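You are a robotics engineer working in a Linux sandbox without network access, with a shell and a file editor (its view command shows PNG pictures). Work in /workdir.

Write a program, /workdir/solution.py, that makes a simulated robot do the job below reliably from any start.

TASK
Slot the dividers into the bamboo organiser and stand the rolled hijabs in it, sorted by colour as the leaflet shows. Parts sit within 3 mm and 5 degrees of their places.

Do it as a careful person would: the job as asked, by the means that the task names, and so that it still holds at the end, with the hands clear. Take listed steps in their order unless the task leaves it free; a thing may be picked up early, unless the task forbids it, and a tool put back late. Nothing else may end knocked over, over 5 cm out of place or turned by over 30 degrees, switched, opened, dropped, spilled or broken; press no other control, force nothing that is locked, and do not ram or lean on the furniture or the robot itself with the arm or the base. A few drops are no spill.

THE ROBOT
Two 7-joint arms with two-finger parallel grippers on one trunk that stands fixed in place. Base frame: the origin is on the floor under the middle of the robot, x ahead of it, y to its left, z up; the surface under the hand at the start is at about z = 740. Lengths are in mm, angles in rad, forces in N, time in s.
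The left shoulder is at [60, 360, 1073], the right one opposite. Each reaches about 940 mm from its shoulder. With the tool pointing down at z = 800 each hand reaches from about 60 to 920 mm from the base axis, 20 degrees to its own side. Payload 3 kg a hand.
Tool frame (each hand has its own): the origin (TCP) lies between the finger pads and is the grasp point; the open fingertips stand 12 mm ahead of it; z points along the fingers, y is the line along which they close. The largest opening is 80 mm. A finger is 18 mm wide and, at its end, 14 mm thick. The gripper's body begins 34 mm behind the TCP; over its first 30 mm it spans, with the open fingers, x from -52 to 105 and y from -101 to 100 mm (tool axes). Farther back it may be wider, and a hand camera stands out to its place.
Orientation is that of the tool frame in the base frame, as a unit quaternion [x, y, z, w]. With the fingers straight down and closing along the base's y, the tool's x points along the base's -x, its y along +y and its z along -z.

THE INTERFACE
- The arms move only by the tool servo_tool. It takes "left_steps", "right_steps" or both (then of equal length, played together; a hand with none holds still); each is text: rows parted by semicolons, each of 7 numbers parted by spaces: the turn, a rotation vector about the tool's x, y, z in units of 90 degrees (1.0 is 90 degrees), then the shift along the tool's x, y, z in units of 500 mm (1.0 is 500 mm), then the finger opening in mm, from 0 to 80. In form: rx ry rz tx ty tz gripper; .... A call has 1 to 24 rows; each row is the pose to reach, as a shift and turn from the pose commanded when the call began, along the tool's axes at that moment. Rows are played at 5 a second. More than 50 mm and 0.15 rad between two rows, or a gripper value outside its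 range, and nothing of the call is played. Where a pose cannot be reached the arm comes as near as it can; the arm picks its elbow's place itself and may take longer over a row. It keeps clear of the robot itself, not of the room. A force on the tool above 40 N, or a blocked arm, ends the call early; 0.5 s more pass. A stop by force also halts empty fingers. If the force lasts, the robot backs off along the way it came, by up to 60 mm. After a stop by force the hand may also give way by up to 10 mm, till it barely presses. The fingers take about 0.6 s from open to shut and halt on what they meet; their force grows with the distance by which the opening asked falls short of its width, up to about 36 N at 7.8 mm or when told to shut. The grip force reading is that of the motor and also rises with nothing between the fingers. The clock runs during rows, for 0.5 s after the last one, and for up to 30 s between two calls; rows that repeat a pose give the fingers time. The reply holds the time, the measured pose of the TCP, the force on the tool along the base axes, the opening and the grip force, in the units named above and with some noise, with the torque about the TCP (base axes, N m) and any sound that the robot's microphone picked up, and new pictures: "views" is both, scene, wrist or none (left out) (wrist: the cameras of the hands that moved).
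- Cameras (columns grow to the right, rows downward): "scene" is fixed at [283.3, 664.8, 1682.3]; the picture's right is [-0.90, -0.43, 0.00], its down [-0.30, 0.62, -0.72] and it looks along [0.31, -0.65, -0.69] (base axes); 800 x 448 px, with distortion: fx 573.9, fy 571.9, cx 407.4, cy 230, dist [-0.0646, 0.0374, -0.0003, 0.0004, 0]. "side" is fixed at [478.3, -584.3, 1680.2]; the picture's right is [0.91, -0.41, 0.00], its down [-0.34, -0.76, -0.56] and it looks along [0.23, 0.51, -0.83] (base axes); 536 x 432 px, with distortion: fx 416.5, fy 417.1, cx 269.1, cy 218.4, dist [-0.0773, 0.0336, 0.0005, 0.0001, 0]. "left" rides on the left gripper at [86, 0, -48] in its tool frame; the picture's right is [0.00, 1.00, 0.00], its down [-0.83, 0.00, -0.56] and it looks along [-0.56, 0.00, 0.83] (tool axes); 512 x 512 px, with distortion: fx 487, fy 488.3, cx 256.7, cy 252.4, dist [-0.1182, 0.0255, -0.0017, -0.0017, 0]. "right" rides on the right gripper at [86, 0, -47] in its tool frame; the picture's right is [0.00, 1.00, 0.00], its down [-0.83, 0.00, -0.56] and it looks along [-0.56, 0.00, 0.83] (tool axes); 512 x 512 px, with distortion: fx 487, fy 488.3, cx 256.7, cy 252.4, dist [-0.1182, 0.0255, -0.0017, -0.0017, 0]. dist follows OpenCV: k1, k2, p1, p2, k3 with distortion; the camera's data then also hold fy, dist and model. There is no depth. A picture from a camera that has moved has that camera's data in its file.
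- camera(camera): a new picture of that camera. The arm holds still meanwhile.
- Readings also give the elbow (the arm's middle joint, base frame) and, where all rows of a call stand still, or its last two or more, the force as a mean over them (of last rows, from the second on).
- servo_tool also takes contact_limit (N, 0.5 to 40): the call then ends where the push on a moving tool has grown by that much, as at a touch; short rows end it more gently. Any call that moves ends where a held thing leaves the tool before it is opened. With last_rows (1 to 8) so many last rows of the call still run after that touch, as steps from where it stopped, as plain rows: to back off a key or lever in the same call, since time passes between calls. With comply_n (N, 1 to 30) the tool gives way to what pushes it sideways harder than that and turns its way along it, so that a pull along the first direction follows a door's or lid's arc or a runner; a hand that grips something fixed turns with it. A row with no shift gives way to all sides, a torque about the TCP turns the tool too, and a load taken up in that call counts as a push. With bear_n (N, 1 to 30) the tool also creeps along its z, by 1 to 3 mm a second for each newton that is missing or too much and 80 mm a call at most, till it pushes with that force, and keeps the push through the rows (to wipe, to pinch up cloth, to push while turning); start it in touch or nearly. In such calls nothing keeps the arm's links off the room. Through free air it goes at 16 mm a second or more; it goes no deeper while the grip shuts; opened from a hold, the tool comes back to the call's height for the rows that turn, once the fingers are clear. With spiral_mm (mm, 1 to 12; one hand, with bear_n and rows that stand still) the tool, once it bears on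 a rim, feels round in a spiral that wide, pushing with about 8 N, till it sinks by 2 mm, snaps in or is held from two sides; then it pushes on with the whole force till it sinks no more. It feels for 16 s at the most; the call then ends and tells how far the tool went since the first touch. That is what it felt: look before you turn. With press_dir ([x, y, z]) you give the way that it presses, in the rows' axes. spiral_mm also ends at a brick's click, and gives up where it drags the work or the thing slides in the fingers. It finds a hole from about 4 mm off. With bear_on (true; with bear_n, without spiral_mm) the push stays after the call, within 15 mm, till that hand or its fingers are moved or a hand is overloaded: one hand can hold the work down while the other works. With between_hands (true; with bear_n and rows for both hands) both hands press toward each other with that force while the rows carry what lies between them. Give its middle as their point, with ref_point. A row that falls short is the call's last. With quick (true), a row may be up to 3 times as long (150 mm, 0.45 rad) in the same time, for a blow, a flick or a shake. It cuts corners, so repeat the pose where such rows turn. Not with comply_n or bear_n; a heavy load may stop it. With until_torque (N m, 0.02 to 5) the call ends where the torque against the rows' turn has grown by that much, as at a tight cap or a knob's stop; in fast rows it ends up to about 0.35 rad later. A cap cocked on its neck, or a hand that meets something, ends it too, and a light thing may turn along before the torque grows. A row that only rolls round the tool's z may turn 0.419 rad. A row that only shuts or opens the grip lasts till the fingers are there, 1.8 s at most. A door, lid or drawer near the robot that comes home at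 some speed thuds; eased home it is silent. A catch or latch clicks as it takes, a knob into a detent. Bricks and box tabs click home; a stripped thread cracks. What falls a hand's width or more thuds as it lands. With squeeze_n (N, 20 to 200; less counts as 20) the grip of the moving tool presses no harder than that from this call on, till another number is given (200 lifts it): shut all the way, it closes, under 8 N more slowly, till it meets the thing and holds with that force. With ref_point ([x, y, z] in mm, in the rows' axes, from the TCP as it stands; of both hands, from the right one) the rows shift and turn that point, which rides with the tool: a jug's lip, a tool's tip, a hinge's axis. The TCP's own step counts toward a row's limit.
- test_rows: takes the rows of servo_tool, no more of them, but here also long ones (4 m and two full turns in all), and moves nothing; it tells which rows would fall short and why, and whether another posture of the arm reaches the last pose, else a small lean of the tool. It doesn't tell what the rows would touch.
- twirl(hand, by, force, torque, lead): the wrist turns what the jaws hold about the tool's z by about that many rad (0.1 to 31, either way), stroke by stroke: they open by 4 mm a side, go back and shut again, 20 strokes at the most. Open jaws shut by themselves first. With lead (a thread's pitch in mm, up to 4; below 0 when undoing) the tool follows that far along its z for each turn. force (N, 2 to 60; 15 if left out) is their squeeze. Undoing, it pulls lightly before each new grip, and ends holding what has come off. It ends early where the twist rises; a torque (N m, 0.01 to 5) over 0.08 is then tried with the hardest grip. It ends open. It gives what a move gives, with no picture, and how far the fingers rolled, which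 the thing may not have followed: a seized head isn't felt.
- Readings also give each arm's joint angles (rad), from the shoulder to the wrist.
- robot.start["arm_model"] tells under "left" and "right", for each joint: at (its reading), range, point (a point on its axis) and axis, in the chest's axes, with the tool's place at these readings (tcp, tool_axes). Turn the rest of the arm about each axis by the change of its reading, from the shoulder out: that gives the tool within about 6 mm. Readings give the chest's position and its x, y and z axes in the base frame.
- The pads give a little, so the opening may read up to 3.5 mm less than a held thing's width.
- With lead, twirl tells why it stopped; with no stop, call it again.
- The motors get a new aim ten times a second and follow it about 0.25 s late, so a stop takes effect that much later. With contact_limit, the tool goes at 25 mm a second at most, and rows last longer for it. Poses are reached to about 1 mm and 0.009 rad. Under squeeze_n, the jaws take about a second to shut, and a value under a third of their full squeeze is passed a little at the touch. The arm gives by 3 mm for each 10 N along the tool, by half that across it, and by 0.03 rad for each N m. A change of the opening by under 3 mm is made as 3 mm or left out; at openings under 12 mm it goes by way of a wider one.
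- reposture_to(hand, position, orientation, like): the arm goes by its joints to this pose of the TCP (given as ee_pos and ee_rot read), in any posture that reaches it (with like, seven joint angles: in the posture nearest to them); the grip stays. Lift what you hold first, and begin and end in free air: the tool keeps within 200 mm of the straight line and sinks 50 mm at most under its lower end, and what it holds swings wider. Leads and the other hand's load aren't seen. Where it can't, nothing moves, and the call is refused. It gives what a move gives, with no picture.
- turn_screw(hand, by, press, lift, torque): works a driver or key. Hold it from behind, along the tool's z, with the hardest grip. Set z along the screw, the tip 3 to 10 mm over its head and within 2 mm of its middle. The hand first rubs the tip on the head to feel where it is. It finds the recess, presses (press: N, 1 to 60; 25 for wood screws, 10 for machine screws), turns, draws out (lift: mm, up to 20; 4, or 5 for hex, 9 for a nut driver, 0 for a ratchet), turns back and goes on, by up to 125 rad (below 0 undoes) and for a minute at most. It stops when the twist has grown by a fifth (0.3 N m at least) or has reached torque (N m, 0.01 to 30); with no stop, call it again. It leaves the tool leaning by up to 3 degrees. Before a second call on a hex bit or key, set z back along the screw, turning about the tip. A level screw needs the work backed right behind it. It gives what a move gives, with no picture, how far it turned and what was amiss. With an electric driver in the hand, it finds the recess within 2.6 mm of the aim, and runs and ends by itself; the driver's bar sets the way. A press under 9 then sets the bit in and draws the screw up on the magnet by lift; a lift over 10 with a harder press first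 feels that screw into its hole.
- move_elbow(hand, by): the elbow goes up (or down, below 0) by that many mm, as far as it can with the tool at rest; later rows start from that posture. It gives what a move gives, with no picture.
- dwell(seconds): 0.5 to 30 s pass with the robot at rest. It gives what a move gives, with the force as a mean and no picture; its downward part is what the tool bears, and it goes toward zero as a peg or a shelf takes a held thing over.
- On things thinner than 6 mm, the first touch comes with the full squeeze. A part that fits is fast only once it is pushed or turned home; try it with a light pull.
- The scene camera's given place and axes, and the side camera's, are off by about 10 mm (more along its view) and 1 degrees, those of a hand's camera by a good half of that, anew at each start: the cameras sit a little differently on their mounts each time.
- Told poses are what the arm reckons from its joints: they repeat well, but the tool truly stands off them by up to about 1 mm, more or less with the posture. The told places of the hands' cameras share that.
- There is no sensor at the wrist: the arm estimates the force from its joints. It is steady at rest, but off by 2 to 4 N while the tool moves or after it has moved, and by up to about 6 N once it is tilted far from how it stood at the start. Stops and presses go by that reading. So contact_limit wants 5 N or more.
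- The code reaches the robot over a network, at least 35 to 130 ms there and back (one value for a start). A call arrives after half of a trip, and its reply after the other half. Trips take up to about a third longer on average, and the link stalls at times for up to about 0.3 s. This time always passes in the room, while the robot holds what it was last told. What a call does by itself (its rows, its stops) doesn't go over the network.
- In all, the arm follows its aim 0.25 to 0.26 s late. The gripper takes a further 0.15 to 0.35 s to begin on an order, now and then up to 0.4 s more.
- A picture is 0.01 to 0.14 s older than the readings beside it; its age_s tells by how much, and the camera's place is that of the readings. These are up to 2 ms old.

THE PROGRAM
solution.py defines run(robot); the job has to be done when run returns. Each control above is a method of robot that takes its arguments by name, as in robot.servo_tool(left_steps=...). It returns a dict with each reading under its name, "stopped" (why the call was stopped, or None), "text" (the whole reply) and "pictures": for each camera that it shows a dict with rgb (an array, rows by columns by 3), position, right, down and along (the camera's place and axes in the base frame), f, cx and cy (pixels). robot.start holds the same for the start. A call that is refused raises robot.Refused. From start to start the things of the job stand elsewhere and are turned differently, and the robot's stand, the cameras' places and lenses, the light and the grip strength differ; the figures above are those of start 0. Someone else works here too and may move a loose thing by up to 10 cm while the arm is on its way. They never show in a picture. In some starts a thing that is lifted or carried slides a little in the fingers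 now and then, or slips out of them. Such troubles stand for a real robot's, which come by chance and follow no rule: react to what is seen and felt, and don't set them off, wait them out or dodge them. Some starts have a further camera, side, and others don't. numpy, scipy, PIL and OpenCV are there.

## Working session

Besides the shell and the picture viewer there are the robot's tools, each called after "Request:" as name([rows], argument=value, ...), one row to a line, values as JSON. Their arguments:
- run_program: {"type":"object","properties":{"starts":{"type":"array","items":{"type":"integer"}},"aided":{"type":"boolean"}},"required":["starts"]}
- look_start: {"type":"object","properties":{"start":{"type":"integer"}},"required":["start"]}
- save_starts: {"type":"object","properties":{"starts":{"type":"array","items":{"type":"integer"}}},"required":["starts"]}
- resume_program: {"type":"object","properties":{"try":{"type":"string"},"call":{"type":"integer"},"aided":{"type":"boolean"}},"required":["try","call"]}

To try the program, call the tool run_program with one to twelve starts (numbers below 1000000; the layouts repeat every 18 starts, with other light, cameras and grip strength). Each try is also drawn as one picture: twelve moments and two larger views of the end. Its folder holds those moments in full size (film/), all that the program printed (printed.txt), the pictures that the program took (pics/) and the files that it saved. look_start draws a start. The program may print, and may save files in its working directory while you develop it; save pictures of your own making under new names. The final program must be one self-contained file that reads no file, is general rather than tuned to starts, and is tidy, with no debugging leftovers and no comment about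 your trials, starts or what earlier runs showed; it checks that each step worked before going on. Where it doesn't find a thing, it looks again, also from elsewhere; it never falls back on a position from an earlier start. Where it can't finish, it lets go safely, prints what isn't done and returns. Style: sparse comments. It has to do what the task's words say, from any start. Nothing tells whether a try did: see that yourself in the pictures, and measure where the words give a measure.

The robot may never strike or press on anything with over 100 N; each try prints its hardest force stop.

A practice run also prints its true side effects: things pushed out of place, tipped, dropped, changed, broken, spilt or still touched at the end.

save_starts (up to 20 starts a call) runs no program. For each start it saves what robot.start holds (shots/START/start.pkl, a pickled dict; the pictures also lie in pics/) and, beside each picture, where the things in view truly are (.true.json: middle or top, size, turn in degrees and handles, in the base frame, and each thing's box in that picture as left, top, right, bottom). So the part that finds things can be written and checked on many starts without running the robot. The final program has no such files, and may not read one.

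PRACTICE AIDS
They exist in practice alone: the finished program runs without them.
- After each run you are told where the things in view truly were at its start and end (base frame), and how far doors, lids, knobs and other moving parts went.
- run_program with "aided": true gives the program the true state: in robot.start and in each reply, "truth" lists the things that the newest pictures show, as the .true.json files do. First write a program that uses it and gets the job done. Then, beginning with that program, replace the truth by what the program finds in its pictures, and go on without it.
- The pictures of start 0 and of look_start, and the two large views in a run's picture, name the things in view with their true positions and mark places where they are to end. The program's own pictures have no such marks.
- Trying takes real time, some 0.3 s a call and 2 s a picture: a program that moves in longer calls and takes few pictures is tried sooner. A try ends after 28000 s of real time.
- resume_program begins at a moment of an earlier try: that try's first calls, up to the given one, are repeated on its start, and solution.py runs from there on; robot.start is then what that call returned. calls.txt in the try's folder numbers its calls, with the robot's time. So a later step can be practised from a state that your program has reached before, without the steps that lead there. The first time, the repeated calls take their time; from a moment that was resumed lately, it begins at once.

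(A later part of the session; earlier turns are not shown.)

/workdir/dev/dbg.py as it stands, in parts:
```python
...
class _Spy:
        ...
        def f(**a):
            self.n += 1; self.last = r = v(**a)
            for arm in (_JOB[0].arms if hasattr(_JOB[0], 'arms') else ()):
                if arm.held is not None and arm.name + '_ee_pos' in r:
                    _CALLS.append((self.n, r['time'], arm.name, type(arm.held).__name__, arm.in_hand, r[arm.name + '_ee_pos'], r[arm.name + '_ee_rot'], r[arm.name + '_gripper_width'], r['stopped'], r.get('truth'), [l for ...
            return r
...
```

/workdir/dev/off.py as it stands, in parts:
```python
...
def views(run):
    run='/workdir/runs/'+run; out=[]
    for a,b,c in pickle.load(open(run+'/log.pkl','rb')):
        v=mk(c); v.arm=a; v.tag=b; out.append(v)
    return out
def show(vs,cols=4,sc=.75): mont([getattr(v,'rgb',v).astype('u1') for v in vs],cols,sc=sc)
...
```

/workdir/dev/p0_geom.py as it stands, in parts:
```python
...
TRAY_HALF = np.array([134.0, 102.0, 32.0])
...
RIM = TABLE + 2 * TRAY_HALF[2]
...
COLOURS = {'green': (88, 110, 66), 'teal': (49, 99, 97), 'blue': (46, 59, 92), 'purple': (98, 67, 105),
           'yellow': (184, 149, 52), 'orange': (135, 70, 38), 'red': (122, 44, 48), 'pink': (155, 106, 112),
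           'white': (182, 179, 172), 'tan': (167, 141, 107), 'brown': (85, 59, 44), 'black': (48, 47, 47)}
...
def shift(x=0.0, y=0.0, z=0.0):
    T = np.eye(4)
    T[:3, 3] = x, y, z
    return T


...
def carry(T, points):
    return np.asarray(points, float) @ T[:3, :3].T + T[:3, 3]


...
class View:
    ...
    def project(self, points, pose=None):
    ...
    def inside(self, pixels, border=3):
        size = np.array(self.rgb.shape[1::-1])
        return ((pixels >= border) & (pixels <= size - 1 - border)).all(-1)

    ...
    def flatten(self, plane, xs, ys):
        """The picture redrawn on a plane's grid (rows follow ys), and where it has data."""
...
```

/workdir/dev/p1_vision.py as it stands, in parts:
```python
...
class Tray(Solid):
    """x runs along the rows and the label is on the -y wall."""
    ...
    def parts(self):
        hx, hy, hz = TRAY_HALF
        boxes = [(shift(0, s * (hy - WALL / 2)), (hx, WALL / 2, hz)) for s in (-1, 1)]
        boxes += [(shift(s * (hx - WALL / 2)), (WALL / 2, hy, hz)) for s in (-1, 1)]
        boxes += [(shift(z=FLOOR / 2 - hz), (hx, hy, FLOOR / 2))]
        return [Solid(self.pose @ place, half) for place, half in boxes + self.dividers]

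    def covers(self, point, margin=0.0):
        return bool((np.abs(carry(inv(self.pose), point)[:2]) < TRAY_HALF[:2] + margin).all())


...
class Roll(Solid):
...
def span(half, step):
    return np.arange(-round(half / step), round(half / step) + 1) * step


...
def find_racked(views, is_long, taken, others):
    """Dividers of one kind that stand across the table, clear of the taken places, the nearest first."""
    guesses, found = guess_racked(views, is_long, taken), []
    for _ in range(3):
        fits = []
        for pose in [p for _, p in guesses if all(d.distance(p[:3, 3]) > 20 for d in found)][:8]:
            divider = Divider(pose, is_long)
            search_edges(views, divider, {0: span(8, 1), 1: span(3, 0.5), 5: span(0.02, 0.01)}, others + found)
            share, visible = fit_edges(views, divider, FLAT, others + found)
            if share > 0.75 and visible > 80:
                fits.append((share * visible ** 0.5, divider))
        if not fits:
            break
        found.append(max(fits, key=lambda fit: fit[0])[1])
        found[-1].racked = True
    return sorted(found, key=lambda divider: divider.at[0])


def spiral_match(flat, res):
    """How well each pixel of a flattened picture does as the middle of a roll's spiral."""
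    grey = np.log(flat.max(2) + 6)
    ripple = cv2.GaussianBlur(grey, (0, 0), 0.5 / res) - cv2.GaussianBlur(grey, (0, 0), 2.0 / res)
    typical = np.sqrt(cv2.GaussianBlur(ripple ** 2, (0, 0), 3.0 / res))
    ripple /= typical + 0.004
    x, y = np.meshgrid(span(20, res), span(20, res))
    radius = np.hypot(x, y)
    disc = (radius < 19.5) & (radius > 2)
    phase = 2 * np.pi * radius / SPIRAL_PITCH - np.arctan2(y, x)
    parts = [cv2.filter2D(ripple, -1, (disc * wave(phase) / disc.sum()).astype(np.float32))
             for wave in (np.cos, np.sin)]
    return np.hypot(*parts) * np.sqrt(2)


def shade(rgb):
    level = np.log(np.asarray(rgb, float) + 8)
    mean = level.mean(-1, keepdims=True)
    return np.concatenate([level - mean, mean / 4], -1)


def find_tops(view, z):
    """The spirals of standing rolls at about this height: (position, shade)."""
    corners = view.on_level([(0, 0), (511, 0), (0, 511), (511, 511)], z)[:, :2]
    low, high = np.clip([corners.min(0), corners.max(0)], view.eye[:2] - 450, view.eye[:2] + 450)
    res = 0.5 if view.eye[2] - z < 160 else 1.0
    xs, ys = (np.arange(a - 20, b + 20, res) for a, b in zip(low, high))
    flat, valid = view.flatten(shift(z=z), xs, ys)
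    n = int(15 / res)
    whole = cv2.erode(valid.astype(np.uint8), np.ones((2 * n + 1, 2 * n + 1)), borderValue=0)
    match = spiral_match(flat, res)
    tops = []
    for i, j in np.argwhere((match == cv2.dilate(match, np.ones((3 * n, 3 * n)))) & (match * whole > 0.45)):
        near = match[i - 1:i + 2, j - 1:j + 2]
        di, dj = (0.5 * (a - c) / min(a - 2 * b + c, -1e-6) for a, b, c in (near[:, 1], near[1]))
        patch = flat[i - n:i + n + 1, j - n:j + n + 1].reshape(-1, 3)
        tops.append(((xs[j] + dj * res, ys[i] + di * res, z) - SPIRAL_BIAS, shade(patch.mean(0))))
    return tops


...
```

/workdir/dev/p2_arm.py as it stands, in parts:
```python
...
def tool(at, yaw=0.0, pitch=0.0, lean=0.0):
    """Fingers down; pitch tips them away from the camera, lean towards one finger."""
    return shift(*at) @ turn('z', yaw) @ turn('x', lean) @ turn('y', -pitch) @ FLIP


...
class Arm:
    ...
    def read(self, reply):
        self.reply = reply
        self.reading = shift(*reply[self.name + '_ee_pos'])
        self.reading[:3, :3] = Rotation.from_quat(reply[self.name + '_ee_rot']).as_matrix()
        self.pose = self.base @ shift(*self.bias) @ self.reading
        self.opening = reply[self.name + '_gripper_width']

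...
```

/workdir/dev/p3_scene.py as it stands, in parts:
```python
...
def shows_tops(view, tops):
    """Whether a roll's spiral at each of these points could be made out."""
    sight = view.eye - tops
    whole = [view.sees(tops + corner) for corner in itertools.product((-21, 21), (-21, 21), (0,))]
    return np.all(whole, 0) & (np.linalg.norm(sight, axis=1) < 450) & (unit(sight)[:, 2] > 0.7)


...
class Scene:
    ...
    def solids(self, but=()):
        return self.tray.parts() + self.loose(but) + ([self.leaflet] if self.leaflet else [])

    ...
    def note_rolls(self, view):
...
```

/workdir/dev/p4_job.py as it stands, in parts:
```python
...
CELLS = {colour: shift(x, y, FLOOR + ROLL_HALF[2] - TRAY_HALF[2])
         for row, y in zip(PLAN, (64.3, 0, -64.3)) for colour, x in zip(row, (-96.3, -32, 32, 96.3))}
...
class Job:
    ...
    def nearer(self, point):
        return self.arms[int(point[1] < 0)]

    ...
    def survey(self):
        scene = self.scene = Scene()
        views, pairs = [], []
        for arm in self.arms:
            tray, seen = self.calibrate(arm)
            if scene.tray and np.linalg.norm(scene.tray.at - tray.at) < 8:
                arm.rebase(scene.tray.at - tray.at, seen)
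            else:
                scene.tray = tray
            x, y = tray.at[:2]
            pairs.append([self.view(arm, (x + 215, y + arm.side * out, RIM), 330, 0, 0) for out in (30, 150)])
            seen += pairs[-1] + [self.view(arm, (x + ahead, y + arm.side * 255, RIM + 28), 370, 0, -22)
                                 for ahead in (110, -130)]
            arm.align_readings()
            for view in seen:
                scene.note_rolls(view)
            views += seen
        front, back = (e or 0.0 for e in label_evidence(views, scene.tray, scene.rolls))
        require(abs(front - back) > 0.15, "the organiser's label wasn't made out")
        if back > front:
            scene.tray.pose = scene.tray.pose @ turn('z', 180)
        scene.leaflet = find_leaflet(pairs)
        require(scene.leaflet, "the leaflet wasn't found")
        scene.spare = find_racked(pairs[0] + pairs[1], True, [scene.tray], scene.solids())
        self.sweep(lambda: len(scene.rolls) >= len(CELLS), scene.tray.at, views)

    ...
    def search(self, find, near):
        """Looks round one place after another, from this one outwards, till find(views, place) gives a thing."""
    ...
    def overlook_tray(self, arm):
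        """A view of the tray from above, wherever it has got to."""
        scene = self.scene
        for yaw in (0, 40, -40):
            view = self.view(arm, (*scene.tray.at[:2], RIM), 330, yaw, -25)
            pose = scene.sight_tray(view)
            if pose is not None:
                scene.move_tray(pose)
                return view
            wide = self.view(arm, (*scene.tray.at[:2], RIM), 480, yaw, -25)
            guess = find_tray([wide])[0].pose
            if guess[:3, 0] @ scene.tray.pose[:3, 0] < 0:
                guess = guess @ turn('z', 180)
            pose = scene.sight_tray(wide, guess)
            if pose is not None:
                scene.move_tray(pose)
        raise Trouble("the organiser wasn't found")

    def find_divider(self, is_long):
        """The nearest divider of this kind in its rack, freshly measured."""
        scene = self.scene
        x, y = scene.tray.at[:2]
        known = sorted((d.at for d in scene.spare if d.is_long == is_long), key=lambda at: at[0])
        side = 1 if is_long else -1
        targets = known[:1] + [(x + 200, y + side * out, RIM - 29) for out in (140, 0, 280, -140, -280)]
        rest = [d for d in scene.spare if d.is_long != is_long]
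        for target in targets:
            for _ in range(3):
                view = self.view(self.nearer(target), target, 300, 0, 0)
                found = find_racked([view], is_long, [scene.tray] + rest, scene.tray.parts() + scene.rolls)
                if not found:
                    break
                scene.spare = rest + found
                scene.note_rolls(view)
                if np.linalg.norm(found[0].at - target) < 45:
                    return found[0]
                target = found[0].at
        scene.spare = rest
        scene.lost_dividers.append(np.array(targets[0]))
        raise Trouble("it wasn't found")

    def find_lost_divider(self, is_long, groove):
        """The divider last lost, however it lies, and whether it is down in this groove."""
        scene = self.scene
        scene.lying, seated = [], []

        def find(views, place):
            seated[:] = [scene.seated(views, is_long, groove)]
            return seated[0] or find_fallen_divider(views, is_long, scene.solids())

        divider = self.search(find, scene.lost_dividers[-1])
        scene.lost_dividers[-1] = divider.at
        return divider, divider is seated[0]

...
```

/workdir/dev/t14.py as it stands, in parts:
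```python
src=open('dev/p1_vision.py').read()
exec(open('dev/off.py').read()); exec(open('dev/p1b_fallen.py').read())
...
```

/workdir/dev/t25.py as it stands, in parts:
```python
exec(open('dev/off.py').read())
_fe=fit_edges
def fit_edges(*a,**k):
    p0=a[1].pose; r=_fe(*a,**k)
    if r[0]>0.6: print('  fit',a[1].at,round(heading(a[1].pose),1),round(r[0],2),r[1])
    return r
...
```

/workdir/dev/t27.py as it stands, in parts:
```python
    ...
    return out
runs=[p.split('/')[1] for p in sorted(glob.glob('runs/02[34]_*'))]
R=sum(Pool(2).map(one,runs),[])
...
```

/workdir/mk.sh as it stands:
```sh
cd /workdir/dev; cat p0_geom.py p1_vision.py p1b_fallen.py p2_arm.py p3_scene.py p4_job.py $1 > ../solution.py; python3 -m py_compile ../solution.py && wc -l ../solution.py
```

View /workdir/pics/a.png

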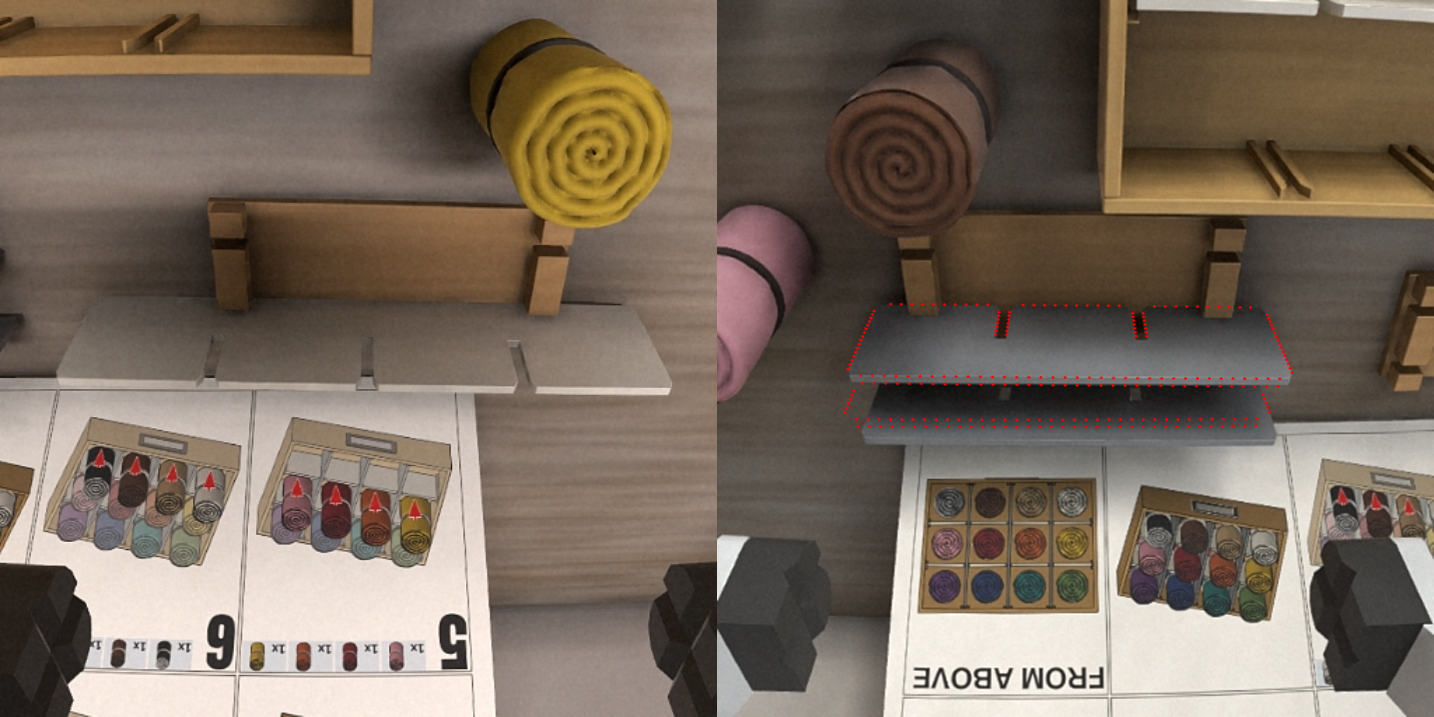

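```bash
cd /workdir && python3 - <<'E'
p='dev/p1_vision.py'; s=open(p).read()
s=s.replace("""            if share > 0.75 and visible > 80:
                fits""","""            ends = carry(divider.pose, divider.half * [(-1, 0, 1), (1, 0, 1)])
            whole = np.any([view.inside(view.project(ends)) for view in views], 0).all()
            if share > 0.77 and visible > 80 and whole:
                fits""")
open(p,'w').write(s)
p='dev/p4_job.py'; s=open(p).read()
i=s.index("        for target in targets:\n            for _ in range(3):"); j=s.index("        scene.spare = rest\n")
s=s[:i]+'''
        def look(at, distance=300, pitch=0):
            view = self.view(self.nearer(at), at, distance, 0, pitch)
            scene.note_rolls(view)
            return find_racked([view], is_long, [scene.tray, scene.leaflet] + rest, scene.tray.parts() + scene.rolls)

        for target, stance in itertools.product(targets, ((), (380, -12))):
            found = look(target, *stance)
            if found and np.linalg.norm(found[0].at - target) > 45:
                found = look(found[0].at) or found
            if found:
                scene.spare = rest + found
                return found[0]
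'''+s[j:]
s=s.replace("""        divider = self.search(find, scene.lost_dividers[-1])
        scene.lost_dividers[-1] = divider.at
""","""        divider = self.search(find, scene.lost_dividers.pop())
        scene.lost_dividers.append(divider.at)
""")
s=s.replace("find_racked(pairs[0] + pairs[1], True, [scene.tray], scene.solids())","find_racked(pairs[0] + pairs[1], True, [scene.tray, scene.leaflet], scene.solids())")
open(p,'w').write(s)
E
cat > dev/t28.py <<'E'
exec(open('dev/off.py').read())
ims=[]
for run in ('024_start112','024_start119','024_start123'):
    V=views(run); v=V[-3]
    tray=Tray(v.tray[0]); tops=find_tops(v,837.0)
    row=[]
    for c in ('black','blue','brown','white'):
        at=(tray.pose@CELLS[c])[:3,3]; top=min(tops,key=lambda t:np.linalg.norm(t[0][:2]-at[:2]))[0]
        flat,_=v.flatten(shift(*top),span(32,.2),span(32,.2)); flat=(flat/np.percentile(flat[80:240,80:240],99)*230).clip(0,255).astype('u1').copy()
        cv2.circle(flat,(160,160),120,(255,0,0),1); cv2.circle(flat,(160,160),2,(255,0,0),-1); ims.append(flat)
show(ims,4,1)
E
python3 dev/t28.py
```

```text
(no output)
```

View /workdir/pics/a.png

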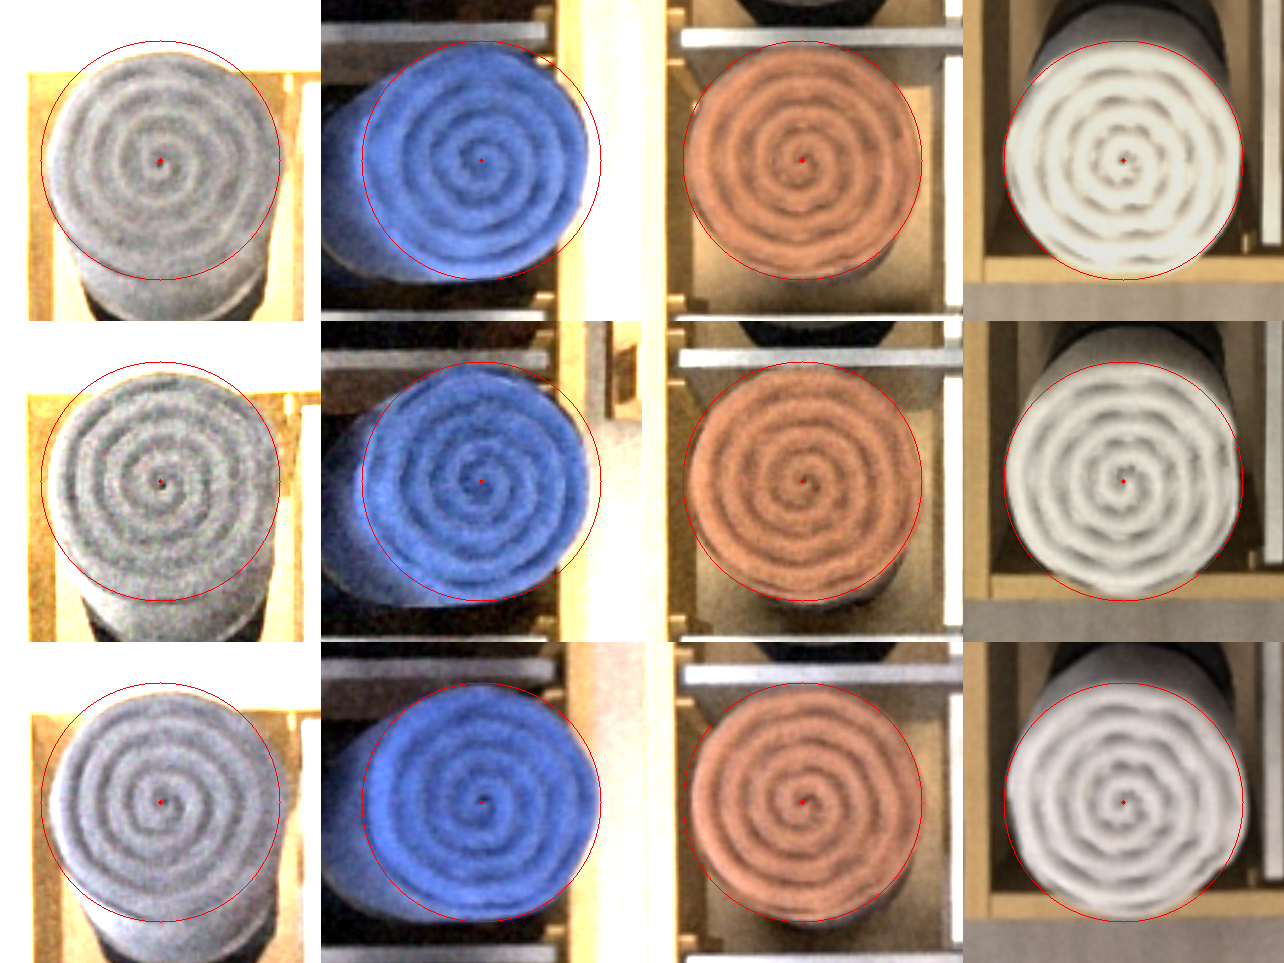

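```bash
cd /workdir && cat > dev/t29.py <<'E'
exec(open('dev/off.py').read())
from multiprocessing import Pool
def one(run):
    V=views(run); out=[]
    for i,v in enumerate(V):
        kind='hover' if v.tag=='fetch_roll' else 'over' if v.tag=='view' and V[i-1].tag=='set_down' else None
        if not kind or v.truth is None: continue
        sc=Scene(); sc.tray=Tray(v.tray[0],v.tray[1]); sc.note_rolls(v)
        named=v.rolls+ (V[i+1].rolls if i+1<len(V) else [])
        tt=[t for t in v.truth if 'organ' in t['name']]
        for r in sc.rolls:
            if kind=='hover' and np.linalg.norm((r.at-v.tool[:3,3])[:2])>40: continue
            if kind=='over' and not sc.tray.covers(r.at): continue
            p,c=min(named,key=lambda n:np.linalg.norm(n[0][:3,3]-r.at))
            q=Roll(r.pose); sh,vis=fit_edges([v],q,(2,2,0,0,0,0),sc.solids([r]),reaches=(5,3))
            t=min([np.array(t['centre']) for t in v.truth if 'roll' in t['name']]+[np.zeros(3)],key=lambda t:np.linalg.norm(t-r.at))
            out.append((run,kind,c,(q.at-r.at)[:2],(t-r.at)[:2] if np.linalg.norm(t-r.at)<5 else np.full(2,np.nan),sh,vis,(r.at-v.eye)))
    return out
runs=[p.split('/')[1] for p in sorted(glob.glob('runs/024_*'))]
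R=sum(Pool(2).map(one,runs),[]); pickle.dump(R,open('/tmp/r29.pkl','wb'))
import warnings; warnings.simplefilter('ignore')
for kind in ('over','hover'):
    base={run:np.nanmean([r[4] for r in R if r[0]==run and r[1]==kind],0) for run in runs}
    for c in COLOURS:
        S=[r for r in R if r[1]==kind and r[2]==c]; A=np.array([np.r_[r[3],r[4]-base[r[0]],r[5],r[6]] for r in S])
        print(kind,c,len(S),'outline-spiral',A[:,:2].mean(0),A[:,:2].std(0),'true-spiral',np.nanmean(A[:,2:4],0),np.nanstd(A[:,2:4],0),'true-outline',np.nanmean(A[:,2:4]-A[:,:2],0),np.nanstd(A[:,2:4]-A[:,:2],0),A[:,4:].mean(0))
E
time python3 dev/t29.py
```

```text
over green 158 outline-spiral [ 0.06 -0.12] [0.59 0.52] true-spiral [-0.14  0.04] [0.41 0.51] true-outline [-0.19  0.16] [0.7  0.59] [  0.66 125.16]
over teal 146 outline-spiral [ 0.29 -0.  ] [0.69 0.47] true-spiral [ 0.08 -0.18] [0.33 0.41] true-outline [-0.21 -0.17] [0.78 0.7 ] [  0.64 131.96]
over blue 134 outline-spiral [ 0.53 -0.25] [0.63 0.74] true-spiral [ 0.06 -0.15] [0.41 0.42] true-outline [-0.47  0.1 ] [0.64 0.95] [  0.62 133.92]
over purple 116 outline-spiral [-0.04 -0.14] [0.84 0.48] true-spiral [-0.14  0.19] [0.47 0.72] true-outline [-0.1   0.32] [0.9  0.76] [  0.61 121.74]
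over yellow 108 outline-spiral [0.37 0.34] [0.72 0.68] true-spiral [0.   0.22] [0.46 0.4 ] true-outline [-0.37 -0.12] [0.95 0.81] [  0.62 131.72]
over orange 95 outline-spiral [0.27 0.18] [0.99 0.67] true-spiral [ 0.08 -0.02] [0.38 0.42] true-outline [-0.19 -0.21] [1.07 0.78] [  0.64 127.29]
over red 81 outline-spiral [0.51 0.2 ] [1.03 0.6 ] true-spiral [ 0.09 -0.12] [0.44 0.36] true-outline [-0.41 -0.31] [1.23 0.75] [  0.65 128.67]
over pink 68 outline-spiral [ 0.5  -0.37] [0.68 0.47] true-spiral [ 0.18 -0.  ] [0.56 0.36] true-outline [-0.32  0.37] [0.86 0.59] [  0.63 131.6 ]
over white 55 outline-spiral [-0.08  0.29] [0.42 0.6 ] true-spiral [-0.02  0.19] [0.45 0.46] true-outline [ 0.06 -0.1 ] [0.67 0.68] [  0.63 133.51]
over tan 43 outline-spiral [-0.27 -0.26] [0.6  0.62] true-spiral [-0.18 -0.09] [0.37 0.53] true-outline [0.09 0.16] [0.74 0.6 ] [  0.67 122.51]
over brown 30 outline-spiral [ 0.13 -0.11] [0.76 0.5 ] true-spiral [nan nan] [nan nan] true-outline [nan nan] [nan nan] [  0.7  120.57]
over black 17 outline-spiral [ 0.54 -0.  ] [0.61 0.32] true-spiral [nan nan] [nan nan] true-outline [nan nan] [nan nan] [  0.72 131.53]
hover green 14 outline-spiral [-0.05 -0.08] [0.38 0.4 ] true-spiral [ 0.07 -0.14] [0.5  0.38] true-outline [ 0.12 -0.06] [0.71 0.49] [  0.57 149.29]
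hover teal 13 outline-spiral [-0.39  0.36] [0.36 0.46] true-spiral [-0.09  0.37] [0.41 0.48] true-outline [0.3  0.01] [0.55 0.62] [  0.54 149.38]
hover blue 14 outline-spiral [-0.27 -0.14] [0.46 0.38] true-spiral [ 0.41 -0.48] [0.54 0.47] true-outline [ 0.68 -0.35] [0.76 0.51] [  0.6  145.86]
hover purple 13 outline-spiral [-0.04  0.2 ] [0.45 0.5 ] true-spiral [-0.39  0.22] [0.54 0.59] true-outline [-0.35  0.02] [0.84 0.69] [  0.54 147.  ]
hover yellow 13 outline-spiral [-0.13  0.21] [0.3  0.28] true-spiral [-0.37  0.42] [0.5 0.5] true-outline [-0.24  0.21] [0.47 0.66] [  0.55 146.54]
hover orange 15 outline-spiral [-0.05 -0.18] [0.28 0.31] true-spiral [ 0.21 -0.28] [0.65 0.34] true-outline [ 0.26 -0.1 ] [0.67 0.49] [  0.57 143.6 ]
hover red 13 outline-spiral [-0.49  0.49] [0.39 0.45] true-spiral [-0.33  0.08] [0.48 0.35] true-outline [ 0.16 -0.41] [0.57 0.53] [  0.55 145.62]
hover pink 13 outline-spiral [ 0.08 -0.12] [0.55 0.26] true-spiral [ 0.37 -0.35] [0.82 0.43] true-outline [ 0.29 -0.23] [0.71 0.4 ] [  0.59 146.46]
hover white 12 outline-spiral [ 0.16 -0.06] [0.27 0.34] true-spiral [0.36 0.12] [0.38 0.57] true-outline [0.19 0.18] [0.35 0.66] [  0.57 148.  ]
hover tan 14 outline-spiral [-0.16  0.45] [0.28 0.43] true-spiral [-0.26  0.13] [0.52 0.34] true-outline [-0.11 -0.32] [0.58 0.55] [  0.53 147.  ]
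hover brown 15 outline-spiral [0.18 0.06] [0.4  0.41] true-spiral [nan nan] [nan nan] true-outline [nan nan] [nan nan] [  0.58 145.93]
hover black 17 outline-spiral [0.   0.39] [0.36 0.57] true-spiral [nan nan] [nan nan] true-outline [nan nan] [nan nan] [  0.59 141.24]
real	0m57.800s
user	1m51.713s
sys	0m1.655s
```

```bash
cd /workdir && grep -n -B3 -A6 "isn't seen standing" runs/024_start114/dbg.txt runs/023_start105/dbg.txt | cut -c1-110; grep -n -B3 -A4 "has been moved" runs/024_start122/dbg.txt | cut -c1-90;  grep -n -B3 -A4 "grip missed" runs/024_start121/dbg.txt | cut -c1-90
```

```text
runs/024_start114/dbg.txt-113-  #75 look left call 241 set_down [ 0.4  0.9  0.4  1.2 -0.4  1.1  0. ]
runs/024_start114/dbg.txt-114-  #76 look left call 251 view [0.3 0.7 0.4 1.2 0.  1.7 0.6]
runs/024_start114/dbg.txt-115-   ERR purple left 0.28 -0.19 0.3 0.3 -0.06 0.09 -0.71 -0.71 -0.71 0.71
runs/024_start114/dbg.txt:116:  NOTE _dstand ('purple',) it isn't seen standing in its cell
runs/024_start114/dbg.txt-117-  #77 look right call 255 view [0.3 0.6 0.3 1.3 0.1 1.7 0.6]
runs/024_start114/dbg.txt-118-  #78 look right call 257 fetch_roll [ 0.1  0.5  0.3  1.9 -0.2  0.8 -0.3]
runs/024_start114/dbg.txt-119-  #79 look right call 263 set_down [ 0.1  0.5  0.3  1.9 -0.2  0.8 -0.3]
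runs/024_start114/dbg.txt-120-  #80 look right call 273 view [0.3 0.6 0.3 1.3 0.1 1.7 0.6]
runs/024_start114/dbg.txt-121-   placed purple 0.8153131515426331
runs/024_start114/dbg.txt-122-   ERR purple right -0.11 -0.05 0.74 -0.39 0.01 -0.01 0.7 -0.71 -0.71 -0.7
--
runs/023_start105/dbg.txt-97-  #66 look right call 179 set_down [ 0.5  0.6  0.1  1.6 -0.1  0.9 -0.2]
runs/023_start105/dbg.txt-98-  #67 look right call 187 view [0.4 0.4 0.  1.5 0.2 1.6 0.4]
runs/023_start105/dbg.txt-99-   ERR green right 0.01 0.41 -0.3 0.3 0.53 1.33 0.7 -0.71 -0.71 -0.7
runs/023_start105/dbg.txt:100:  NOTE _dstand ('green',) it isn't seen standing in its cell
runs/023_start105/dbg.txt-101-  #68 look right call 191 view [0.4 0.4 0.  1.5 0.2 1.6 0.4]
runs/023_start105/dbg.txt-102-  #69 look left call 194 fetch_roll [ 0.3  0.6  0.2  1.7 -0.2  0.9 -0.2]
runs/023_start105/dbg.txt-103-  #70 look left call 200 set_down [ 0.3  0.6  0.2  1.7 -0.2  0.9 -0.2]
runs/023_start105/dbg.txt-104-  #71 look left call 209 view [0.5 0.7 0.2 1.1 0.1 1.7 0.7]
runs/023_start105/dbg.txt-105-   placed green 0.5100281446828299
runs/023_start105/dbg.txt-106-   ERR green left -0.31 0.02 -0.42 -0.19 0.46 0.22 -0.7 -0.71 -0.71 0.7
92-  #62 look left call 173 spot [ 0.6 -0.2  0.3  2.4 -0.   0.7  0.3]
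93-   seated 0.93 126 [0.  0.  0.1 0.  0.  0. ]
94-  #63 look right call 176 fetch_roll [ 0.   0.4  0.1  2.  -0.   0.7 -0.4]
95:  NOTE _dstand ('green',) it has been moved
96-  #64 look right call 181 view [0.2 0.3 0.2 1.7 0.1 1.6 0.4]
97-  #65 look right call 183 fetch_roll [-0.1  0.3  0.2  2.2 -0.1  0.6 -0.6]
98:  NOTE _dstand ('green',) it has been moved
99-  #66 look right call 188 view [0.1 0.3 0.3 1.7 0.1 1.6 0.4]
100-  #67 look right call 190 fetch_roll [-0.1  0.3  0.2  2.3 -0.1  0.6 -0.6]
101-  #68 look right call 196 set_down [ 0.2  0.2  0.4  2.3 -0.1  0.7  0.1]
102-  #69 look right call 205 view [0.1 0.3 0.3 1.7 0.1 1.6 0.4]
121-   placed yellow 1.143137781013347
122-   ERR yellow left 0.04 0.18 -0.39 -1.14 -1.0 -0.38 -0.71 -0.71 -0.71 0.71
123-  #80 look right call 261 fetch_roll [ 0.3  0.  -0.3  2.6  0.   0.5 -0.8]
124:  NOTE _dstand ('orange',) the grip missed it
125-  #81 look right call 270 view [ 0.5  0.5 -0.   1.3  0.2  1.7  0.5]
126-  #82 look right call 272 view [ 0.3 -0.5 -0.   2.6 -0.   1.   1.3]
127-  #83 look right call 274 view [ 0.4  0.  -0.4  2.   0.   1.6 -0. ]
128-  #84 look right call 276 view [ 0.3 -0.9 -0.5  2.8 -0.4  1.  -0.5]
```

```bash
cd /workdir && cat > dev/t25.py <<'E'
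exec(open('dev/off.py').read())
ims=[]
for run,idx,c in (('024_start114',(75,76,77),'purple'),('023_start105',(66,67,68),'green'),('024_start122',(63,64,65,66,67),'green'),('024_start121',(80,81,82),'orange')):
    V=views(run); n=list(COLOURS).index(c)
    for i in idx:
        v=V[i]; p=[p for p,cc in v.rolls if cc==c]; at=p[0][:3,3] if p else None
        tops=find_tops(v,RIM+31)
        print(run,i,v.tag,v.call,'known',at,'tops',[(t[0][:2],round(float(np.linalg.norm(t[1]-shade(COLOURS[c]))),2)) for t in tops if at is None or np.linalg.norm(t[0][:2]-at[:2])<60],'true',[t['centre'] for t in v.truth if 'roll' in t['name'] and (at is None or np.linalg.norm(t['centre']-at)<110)])
    ims.append(V[idx[1] if c!='orange' else idx[2]])
show(ims,4,.75)
E
python3 dev/t25.py; sed -n 261,268p runs/024_start121/calls.txt | cut -c1-220
```

```text
024_start114 75 set_down 241 known [ 652.12 -116.6   877.99] tops [] true [[652.0, -52.0, 791.0], [652.0, -115.0, 878.0]]
024_start114 76 view 251 known [ 650.77 -117.23  791.  ] tops [] true [[652.0, -52.0, 791.0], [651.0, -116.0, 791.0]]
024_start114 77 view 255 known [ 651.05 -117.23  791.  ] tops [(array([ 650.46, -118.05]), 0.12)] true [[652.0, -52.0, 791.0], [651.0, -116.0, 791.0]]
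023_start105 66 set_down 179 known [637.65  21.1  881.35] tops [] true [[639.0, 21.0, 881.0]]
023_start105 67 view 187 known [637.04  21.38 791.  ] tops [] true [[638.0, 21.0, 791.0], [675.0, 120.0, 786.0]]
023_start105 68 view 191 known [636.05  21.65 791.  ] tops [] true [[638.0, 21.0, 791.0], [675.0, 120.0, 786.0]]
024_start122 63 fetch_roll 176 known [ 659.86 -309.04  786.  ] tops [(array([ 606.37, -301.91]), 0.07)] true [[602.0, -299.0, 786.0]]
024_start122 64 view 181 known [ 607.03 -300.52  786.  ] tops [] true [[597.0, -298.0, 786.0], [515.0, -317.0, 786.0]]
024_start122 65 fetch_roll 183 known [ 607.03 -300.52  786.  ] tops [(array([ 594.45, -300.41]), 0.05)] true [[597.0, -298.0, 786.0], [515.0, -317.0, 786.0]]
024_start122 66 view 188 known [ 595.89 -298.73  786.  ] tops [] true [[597.0, -298.0, 786.0], [515.0, -317.0, 786.0]]
024_start122 67 fetch_roll 190 known [ 595.89 -298.73  786.  ] tops [(array([ 594.24, -300.51]), 0.04)] true [[597.0, -298.0, 786.0], [515.0, -317.0, 786.0]]
024_start121 80 fetch_roll 261 known [ 496.13 -359.93  786.  ] tops [(array([ 495.01, -362.81]), 0.05)] true [[497.0, -361.0, 786.0], [503.0, -256.0, 786.0]]
024_start121 81 view 270 known None tops [(array([ 650.06, -116.28]), 0.87), (array([650.86, -50.51]), 1.21), (array([650.3,  13.1]), 1.24), (array([584.54,  77.93]), 0.34), (array([650.64,  78.37]), 0.67)] true [[651.0, 76.0, 791.0], [651.0, 12.0, 791.0], [651.0, -52.0, 791.0], [650.0, -116.0, 791.0], [586.0, 77.0, 791.0], [456.0, -287.0, 786.0], [704.0, 278.0, 786.0], [695.0, -331.0, 786.0], [503.0, -256.0, 786.0], [446.0, 199.0, 786.0]]
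024_start121 82 view 272 known None tops [(array([ 453.74, -285.31]), 0.04), (array([ 500.07, -253.99]), 0.75)] true [[651.0, 76.0, 791.0], [651.0, 12.0, 791.0], [651.0, -52.0, 791.0], [650.0, -116.0, 791.0], [586.0, 77.0, 791.0], [456.0, -287.0, 786.0], [704.0, 278.0, 786.0], [695.0, -331.0, 786.0], [503.0, -256.0, 786.0], [446.0, 199.0, 786.0]]
261 400.0 s camera
262 400.9 s servo_tool
263 403.1 s servo_tool
264 404.5 s servo_tool
265 405.3 s servo_tool
266 406.5 s servo_tool
267 408.1 s servo_tool
268 410.2 s servo_tool
```

```bash
cd /workdir && cat > dev/t30.py <<'E'
exec(open('dev/off.py').read())
from multiprocessing import Pool
def one(run):
    V=views(run); out=[]
    for i,v in enumerate(V):
        if not (v.tag=='view' and V[i-1].tag=='set_down'): continue
        tray=Tray(v.tray[0]); z=837
        xs,ys=tray.at[0]+span(200,1.),tray.at[1]+span(220,1.)
        flat,valid=v.flatten(shift(z=z),xs,ys); m=spiral_match(flat,1.); free=cv2.erode(valid.astype('u1'),np.ones((31,31)),borderValue=0)>0
        for p,c in v.rolls:
            j,k=int(round(p[0,3]-xs[0])),int(round(p[1,3]-ys[0]))
            free[max(k-35,0):max(k+35,0),max(j-35,0):max(j+35,0)]=False
            if tray.covers(p[:3,3]): out.append((run,i,v.arm,c,m[k-4:k+5,j-4:j+5].max()))
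        out.append((run,i,v.arm,'false',(m*free).max()))
    return out
runs=[p.split('/')[1] for p in sorted(glob.glob('runs/02[34]_*'))]
R=sum(Pool(2).map(one,runs),[])
for run in runs:
    print(run,*['%s min %.2f med %.2f false %.2f |'%(a,min(t),np.median(t),max(f)) for a in ('left','right') for t,f in [([r[4] for r in R if r[0]==run and r[2]==a and r[3]!='false'],[r[4] for r in R if r[0]==run and r[2]==a and r[3]=='false'])] if t])
for r in sorted([r for r in R if r[3]!='false'],key=lambda r:r[4])[:12]: print(r)
E
time python3 dev/t30.py; python3 - <<'E'
exec(open('/workdir/dev/off.py').read())
show([views('024_start114')[76],views('023_start105')[67]],2,1.4)
E
```

```text
023_start100 left min 0.56 med 0.73 false 0.22 | right min 0.51 med 0.71 false 0.19 |
023_start101 left min 0.68 med 0.73 false 0.26 | right min 0.66 med 0.75 false 0.28 |
023_start102 left min 0.65 med 0.74 false 0.22 | right min 0.66 med 0.71 false 0.22 |
023_start103 left min 0.68 med 0.72 false 0.21 | right min 0.65 med 0.74 false 0.26 |
023_start104 left min 0.68 med 0.74 false 0.22 | right min 0.66 med 0.74 false 0.29 |
023_start105 left min 0.65 med 0.72 false 0.19 | right min 0.63 med 0.71 false 0.27 |
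023_start106 left min 0.64 med 0.72 false 0.23 | right min 0.63 med 0.72 false 0.23 |
023_start107 left min 0.65 med 0.75 false 0.19 | right min 0.65 med 0.73 false 0.22 |
023_start108 left min 0.67 med 0.74 false 0.21 | right min 0.59 med 0.73 false 0.21 |
023_start109 left min 0.65 med 0.74 false 0.21 | right min 0.63 med 0.73 false 0.21 |
023_start110 left min 0.67 med 0.73 false 0.26 | right min 0.61 med 0.72 false 0.20 |
023_start111 left min 0.67 med 0.73 false 0.22 | right min 0.67 med 0.73 false 0.22 |
024_start112 left min 0.59 med 0.72 false 0.28 | right min 0.51 med 0.74 false 0.28 |
024_start113 left min 0.65 med 0.74 false 0.21 | right min 0.67 med 0.72 false 0.23 |
024_start114 left min 0.66 med 0.72 false 0.20 | right min 0.65 med 0.74 false 0.22 |
024_start115 left min 0.67 med 0.75 false 0.29 | right min 0.61 med 0.72 false 0.28 |
024_start116 left min 0.64 med 0.74 false 0.26 | right min 0.68 med 0.75 false 0.27 |
024_start117 left min 0.67 med 0.76 false 0.22 | right min 0.67 med 0.76 false 0.24 |
024_start118 left min 0.64 med 0.72 false 0.20 | right min 0.65 med 0.70 false 0.21 |
024_start119 left min 0.68 med 0.73 false 0.28 | right min 0.65 med 0.73 false 0.27 |
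024_start120 left min 0.67 med 0.73 false 0.21 | right min 0.66 med 0.74 false 0.21 |
024_start121 left min 0.66 med 0.73 false 0.24 | right min 0.67 med 0.74 false 0.25 |
024_start122 left min 0.71 med 0.77 false 0.22 | right min 0.59 med 0.75 false 0.27 |
024_start123 left min 0.66 med 0.72 false 0.21 | right min 0.64 med 0.72 false 0.20 |
('024_start112', 105, 'right', 'white', np.float64(0.5064460990415147))
('023_start100', 107, 'right', 'white', np.float64(0.5133469711355975))
('024_start112', 92, 'right', 'white', np.float64(0.5455231818411178))
('023_start100', 116, 'left', 'white', np.float64(0.5629823031025131))
('024_start122', 102, 'right', 'black', np.float64(0.5862514517248322))
('023_start108', 104, 'right', 'white', np.float64(0.5867296077211882))
('024_start112', 95, 'left', 'white', np.float64(0.5924808823752878))
('023_start108', 110, 'right', 'white', np.float64(0.5980362584775087))
('024_start115', 113, 'right', 'black', np.float64(0.6052237291414655))
('024_start112', 98, 'right', 'white', np.float64(0.6101170625472774))
('023_start100', 113, 'left', 'white', np.float64(0.6122112130092382))
('023_start110', 109, 'right', 'white', np.float64(0.6145815517694908))
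real	0m37.431s
user	1m11.871s
sys	0m2.344s
```

View /workdir/pics/a.png

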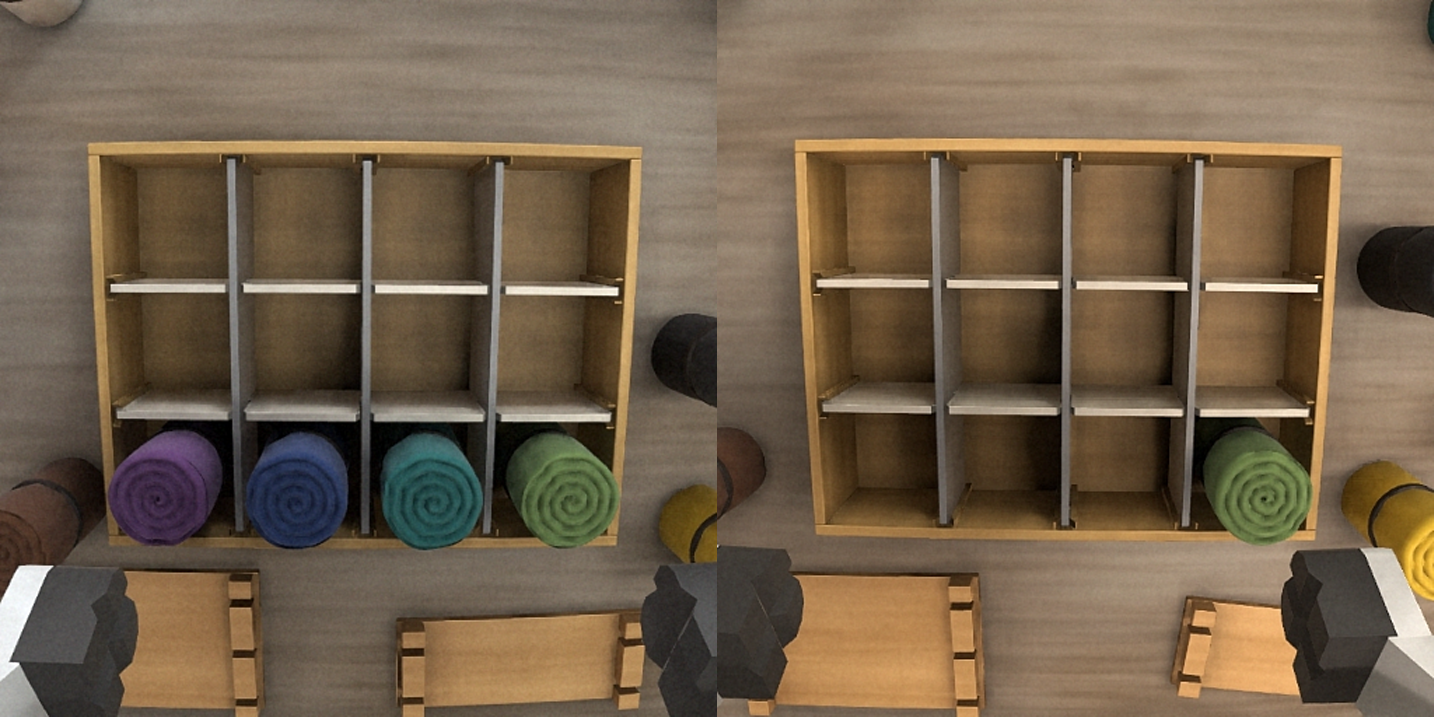

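```bash
cd /workdir && cat > dev/t31.py <<'E'
exec(open('dev/off.py').read())
from multiprocessing import Pool
src=open('dev/p1_vision.py').read(); f=src[src.index('def spiral_match'):src.index('def shade')]
variants={'max':f,'mean':f.replace('flat.max(2)','flat.mean(2)'),'mean2':f.replace('flat.max(2)','flat.mean(2)').replace('0.004','0.002'),'mean3':f.replace('flat.max(2)','flat.mean(2)').replace('0.004','0.002').replace('0.5 / res','0.7 / res')}
F={}
for k,s in variants.items():
    exec(s); F[k]=spiral_match
def one(run):
    V=views(run); out=[]
    for i,v in enumerate(V):
        if not (v.tag=='view' and (V[i-1].tag=='set_down' or i<18)): continue
        last=V[18] if i<18 else v
        tray=Tray(last.tray[0]); z=837 if i>=18 else 832
        xs,ys=np.arange(250,1000,1.),np.arange(-520,520,1.)
        flat,valid=v.flatten(shift(z=z),xs,ys)
        whole=cv2.erode(valid.astype('u1'),np.ones((31,31)),borderValue=0)>0
        for name,fn in F.items():
            m=fn(flat,1.); free=whole.copy()
            for p,c in last.rolls:
                j,k=int(round(p[0,3]-xs[0])),int(round(p[1,3]-ys[0]))
                free[max(k-35,0):max(k+35,0),max(j-35,0):max(j+35,0)]=False
                if whole[k,j] and shows_tops(v,p[None,:3,3]+(0,0,46))[0] and (i<18 or tray.covers(p[:3,3])): out.append((name,run,i,c,m[k-6:k+7,j-6:j+7].max()))
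            out.append((name,run,i,'false',(m*free).max()))
    return out
runs=[p.split('/')[1] for p in sorted(glob.glob('runs/02[34]_*'))]
R=sum(Pool(2).map(one,runs),[])
for name in F:
    for early in (0,1):
        print(name,early,*['%s %.2f/%.2f'%(c,np.min(t),np.percentile(t,5)) for c in ('white','black','yellow','blue','brown','tan') for t in [[r[4] for r in R if r[0]==name and r[3]==c and (r[2]<18)==early]]],'false',np.sort([r[4] for r in R if r[0]==name and r[3]=='false' and (r[2]<18)==early])[[-30,-10,-5,-3,-2,-1]])
E
time python3 dev/t31.py
```

```text
max 0 white 0.52/0.59 black 0.57/0.63 yellow 0.65/0.68 blue 0.59/0.65 brown 0.71/0.73 tan 0.65/0.69 false [0.26 0.27 0.28 0.29 0.29 0.29]
max 1 white 0.26/0.45 black 0.12/0.26 yellow 0.65/0.68 blue 0.60/0.65 brown 0.74/0.76 tan 0.31/0.43 false [0.28 0.29 0.3  0.32 0.33 0.38]
mean 0 white 0.57/0.63 black 0.58/0.64 yellow 0.66/0.68 blue 0.58/0.64 brown 0.71/0.72 tan 0.65/0.69 false [0.26 0.28 0.28 0.29 0.29 0.29]
mean 1 white 0.26/0.46 black 0.12/0.26 yellow 0.68/0.71 blue 0.58/0.67 brown 0.73/0.75 tan 0.31/0.44 false [0.28 0.3  0.31 0.32 0.34 0.39]
mean2 0 white 0.59/0.64 black 0.59/0.66 yellow 0.67/0.70 blue 0.60/0.66 brown 0.72/0.74 tan 0.66/0.71 false [0.27 0.28 0.29 0.3  0.3  0.3 ]
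mean2 1 white 0.27/0.47 black 0.12/0.26 yellow 0.71/0.73 blue 0.60/0.68 brown 0.75/0.76 tan 0.32/0.45 false [0.29 0.3  0.31 0.33 0.35 0.39]
mean3 0 white 0.60/0.64 black 0.60/0.68 yellow 0.68/0.70 blue 0.62/0.67 brown 0.74/0.75 tan 0.67/0.71 false [0.27 0.29 0.3  0.3  0.32 0.32]
mean3 1 white 0.27/0.48 black 0.12/0.26 yellow 0.70/0.73 blue 0.60/0.70 brown 0.75/0.77 tan 0.32/0.45 false [0.29 0.3  0.31 0.33 0.35 0.4 ]
real	3m32.942s
user	6m53.656s
sys	0m6.704s
```

```bash
cd /workdir && python3 - <<'E'
p='dev/p1_vision.py'; s=open(p).read()
s=s.replace("np.log(flat.max(2) + 6)","np.log(flat.mean(2) + 6)").replace("ripple /= typical + 0.004","ripple /= typical + 0.002")
s=s.replace("""    whole = cv2.erode(valid.astype(np.uint8), np.ones((2 * n + 1, 2 * n + 1)), borderValue=0)
""","""    whole = ndimage.distance_transform_edt(np.pad(valid, 1))[1:-1, 1:-1] > n + 1
""")
open(p,'w').write(s)
p='dev/p4_job.py'; s=open(p).read()
s=s.replace("view = self.view(arm, (*scene.tray.at[:2], RIM), 330, yaw, -25)","view = self.view(arm, scene.tray.at + (12, 0, TRAY_HALF[2]), 330, yaw, -25)")
open(p,'w').write(s)
E
python3 dev/t25.py | head -6 | cut -c1-160; sh mk.sh dbg.py
```

```text
024_start114 75 set_down 241 known [ 652.12 -116.6   877.99] tops [] true [[652.0, -52.0, 791.0], [652.0, -115.0, 878.0]]
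024_start114 76 view 251 known [ 650.77 -117.23  791.  ] tops [(array([ 650.45, -118.2 ]), 0.11)] true [[652.0, -52.0, 791.0], [651.0, -116.0, 791.0]]
024_start114 77 view 255 known [ 651.05 -117.23  791.  ] tops [(array([ 650.57, -118.13]), 0.12)] true [[652.0, -52.0, 791.0], [651.0, -116.0, 791.0]]
023_start105 66 set_down 179 known [637.65  21.1  881.35] tops [] true [[639.0, 21.0, 881.0]]
023_start105 67 view 187 known [637.04  21.38 791.  ] tops [(array([638.1 ,  21.31]), 0.08)] true [[638.0, 21.0, 791.0], [675.0, 120.0, 786.0]]
023_start105 68 view 191 known [636.05  21.65 791.  ] tops [(array([638.15,  21.15]), 0.08)] true [[638.0, 21.0, 791.0], [675.0, 120.0, 786.0]]
1990 ../solution.py
```

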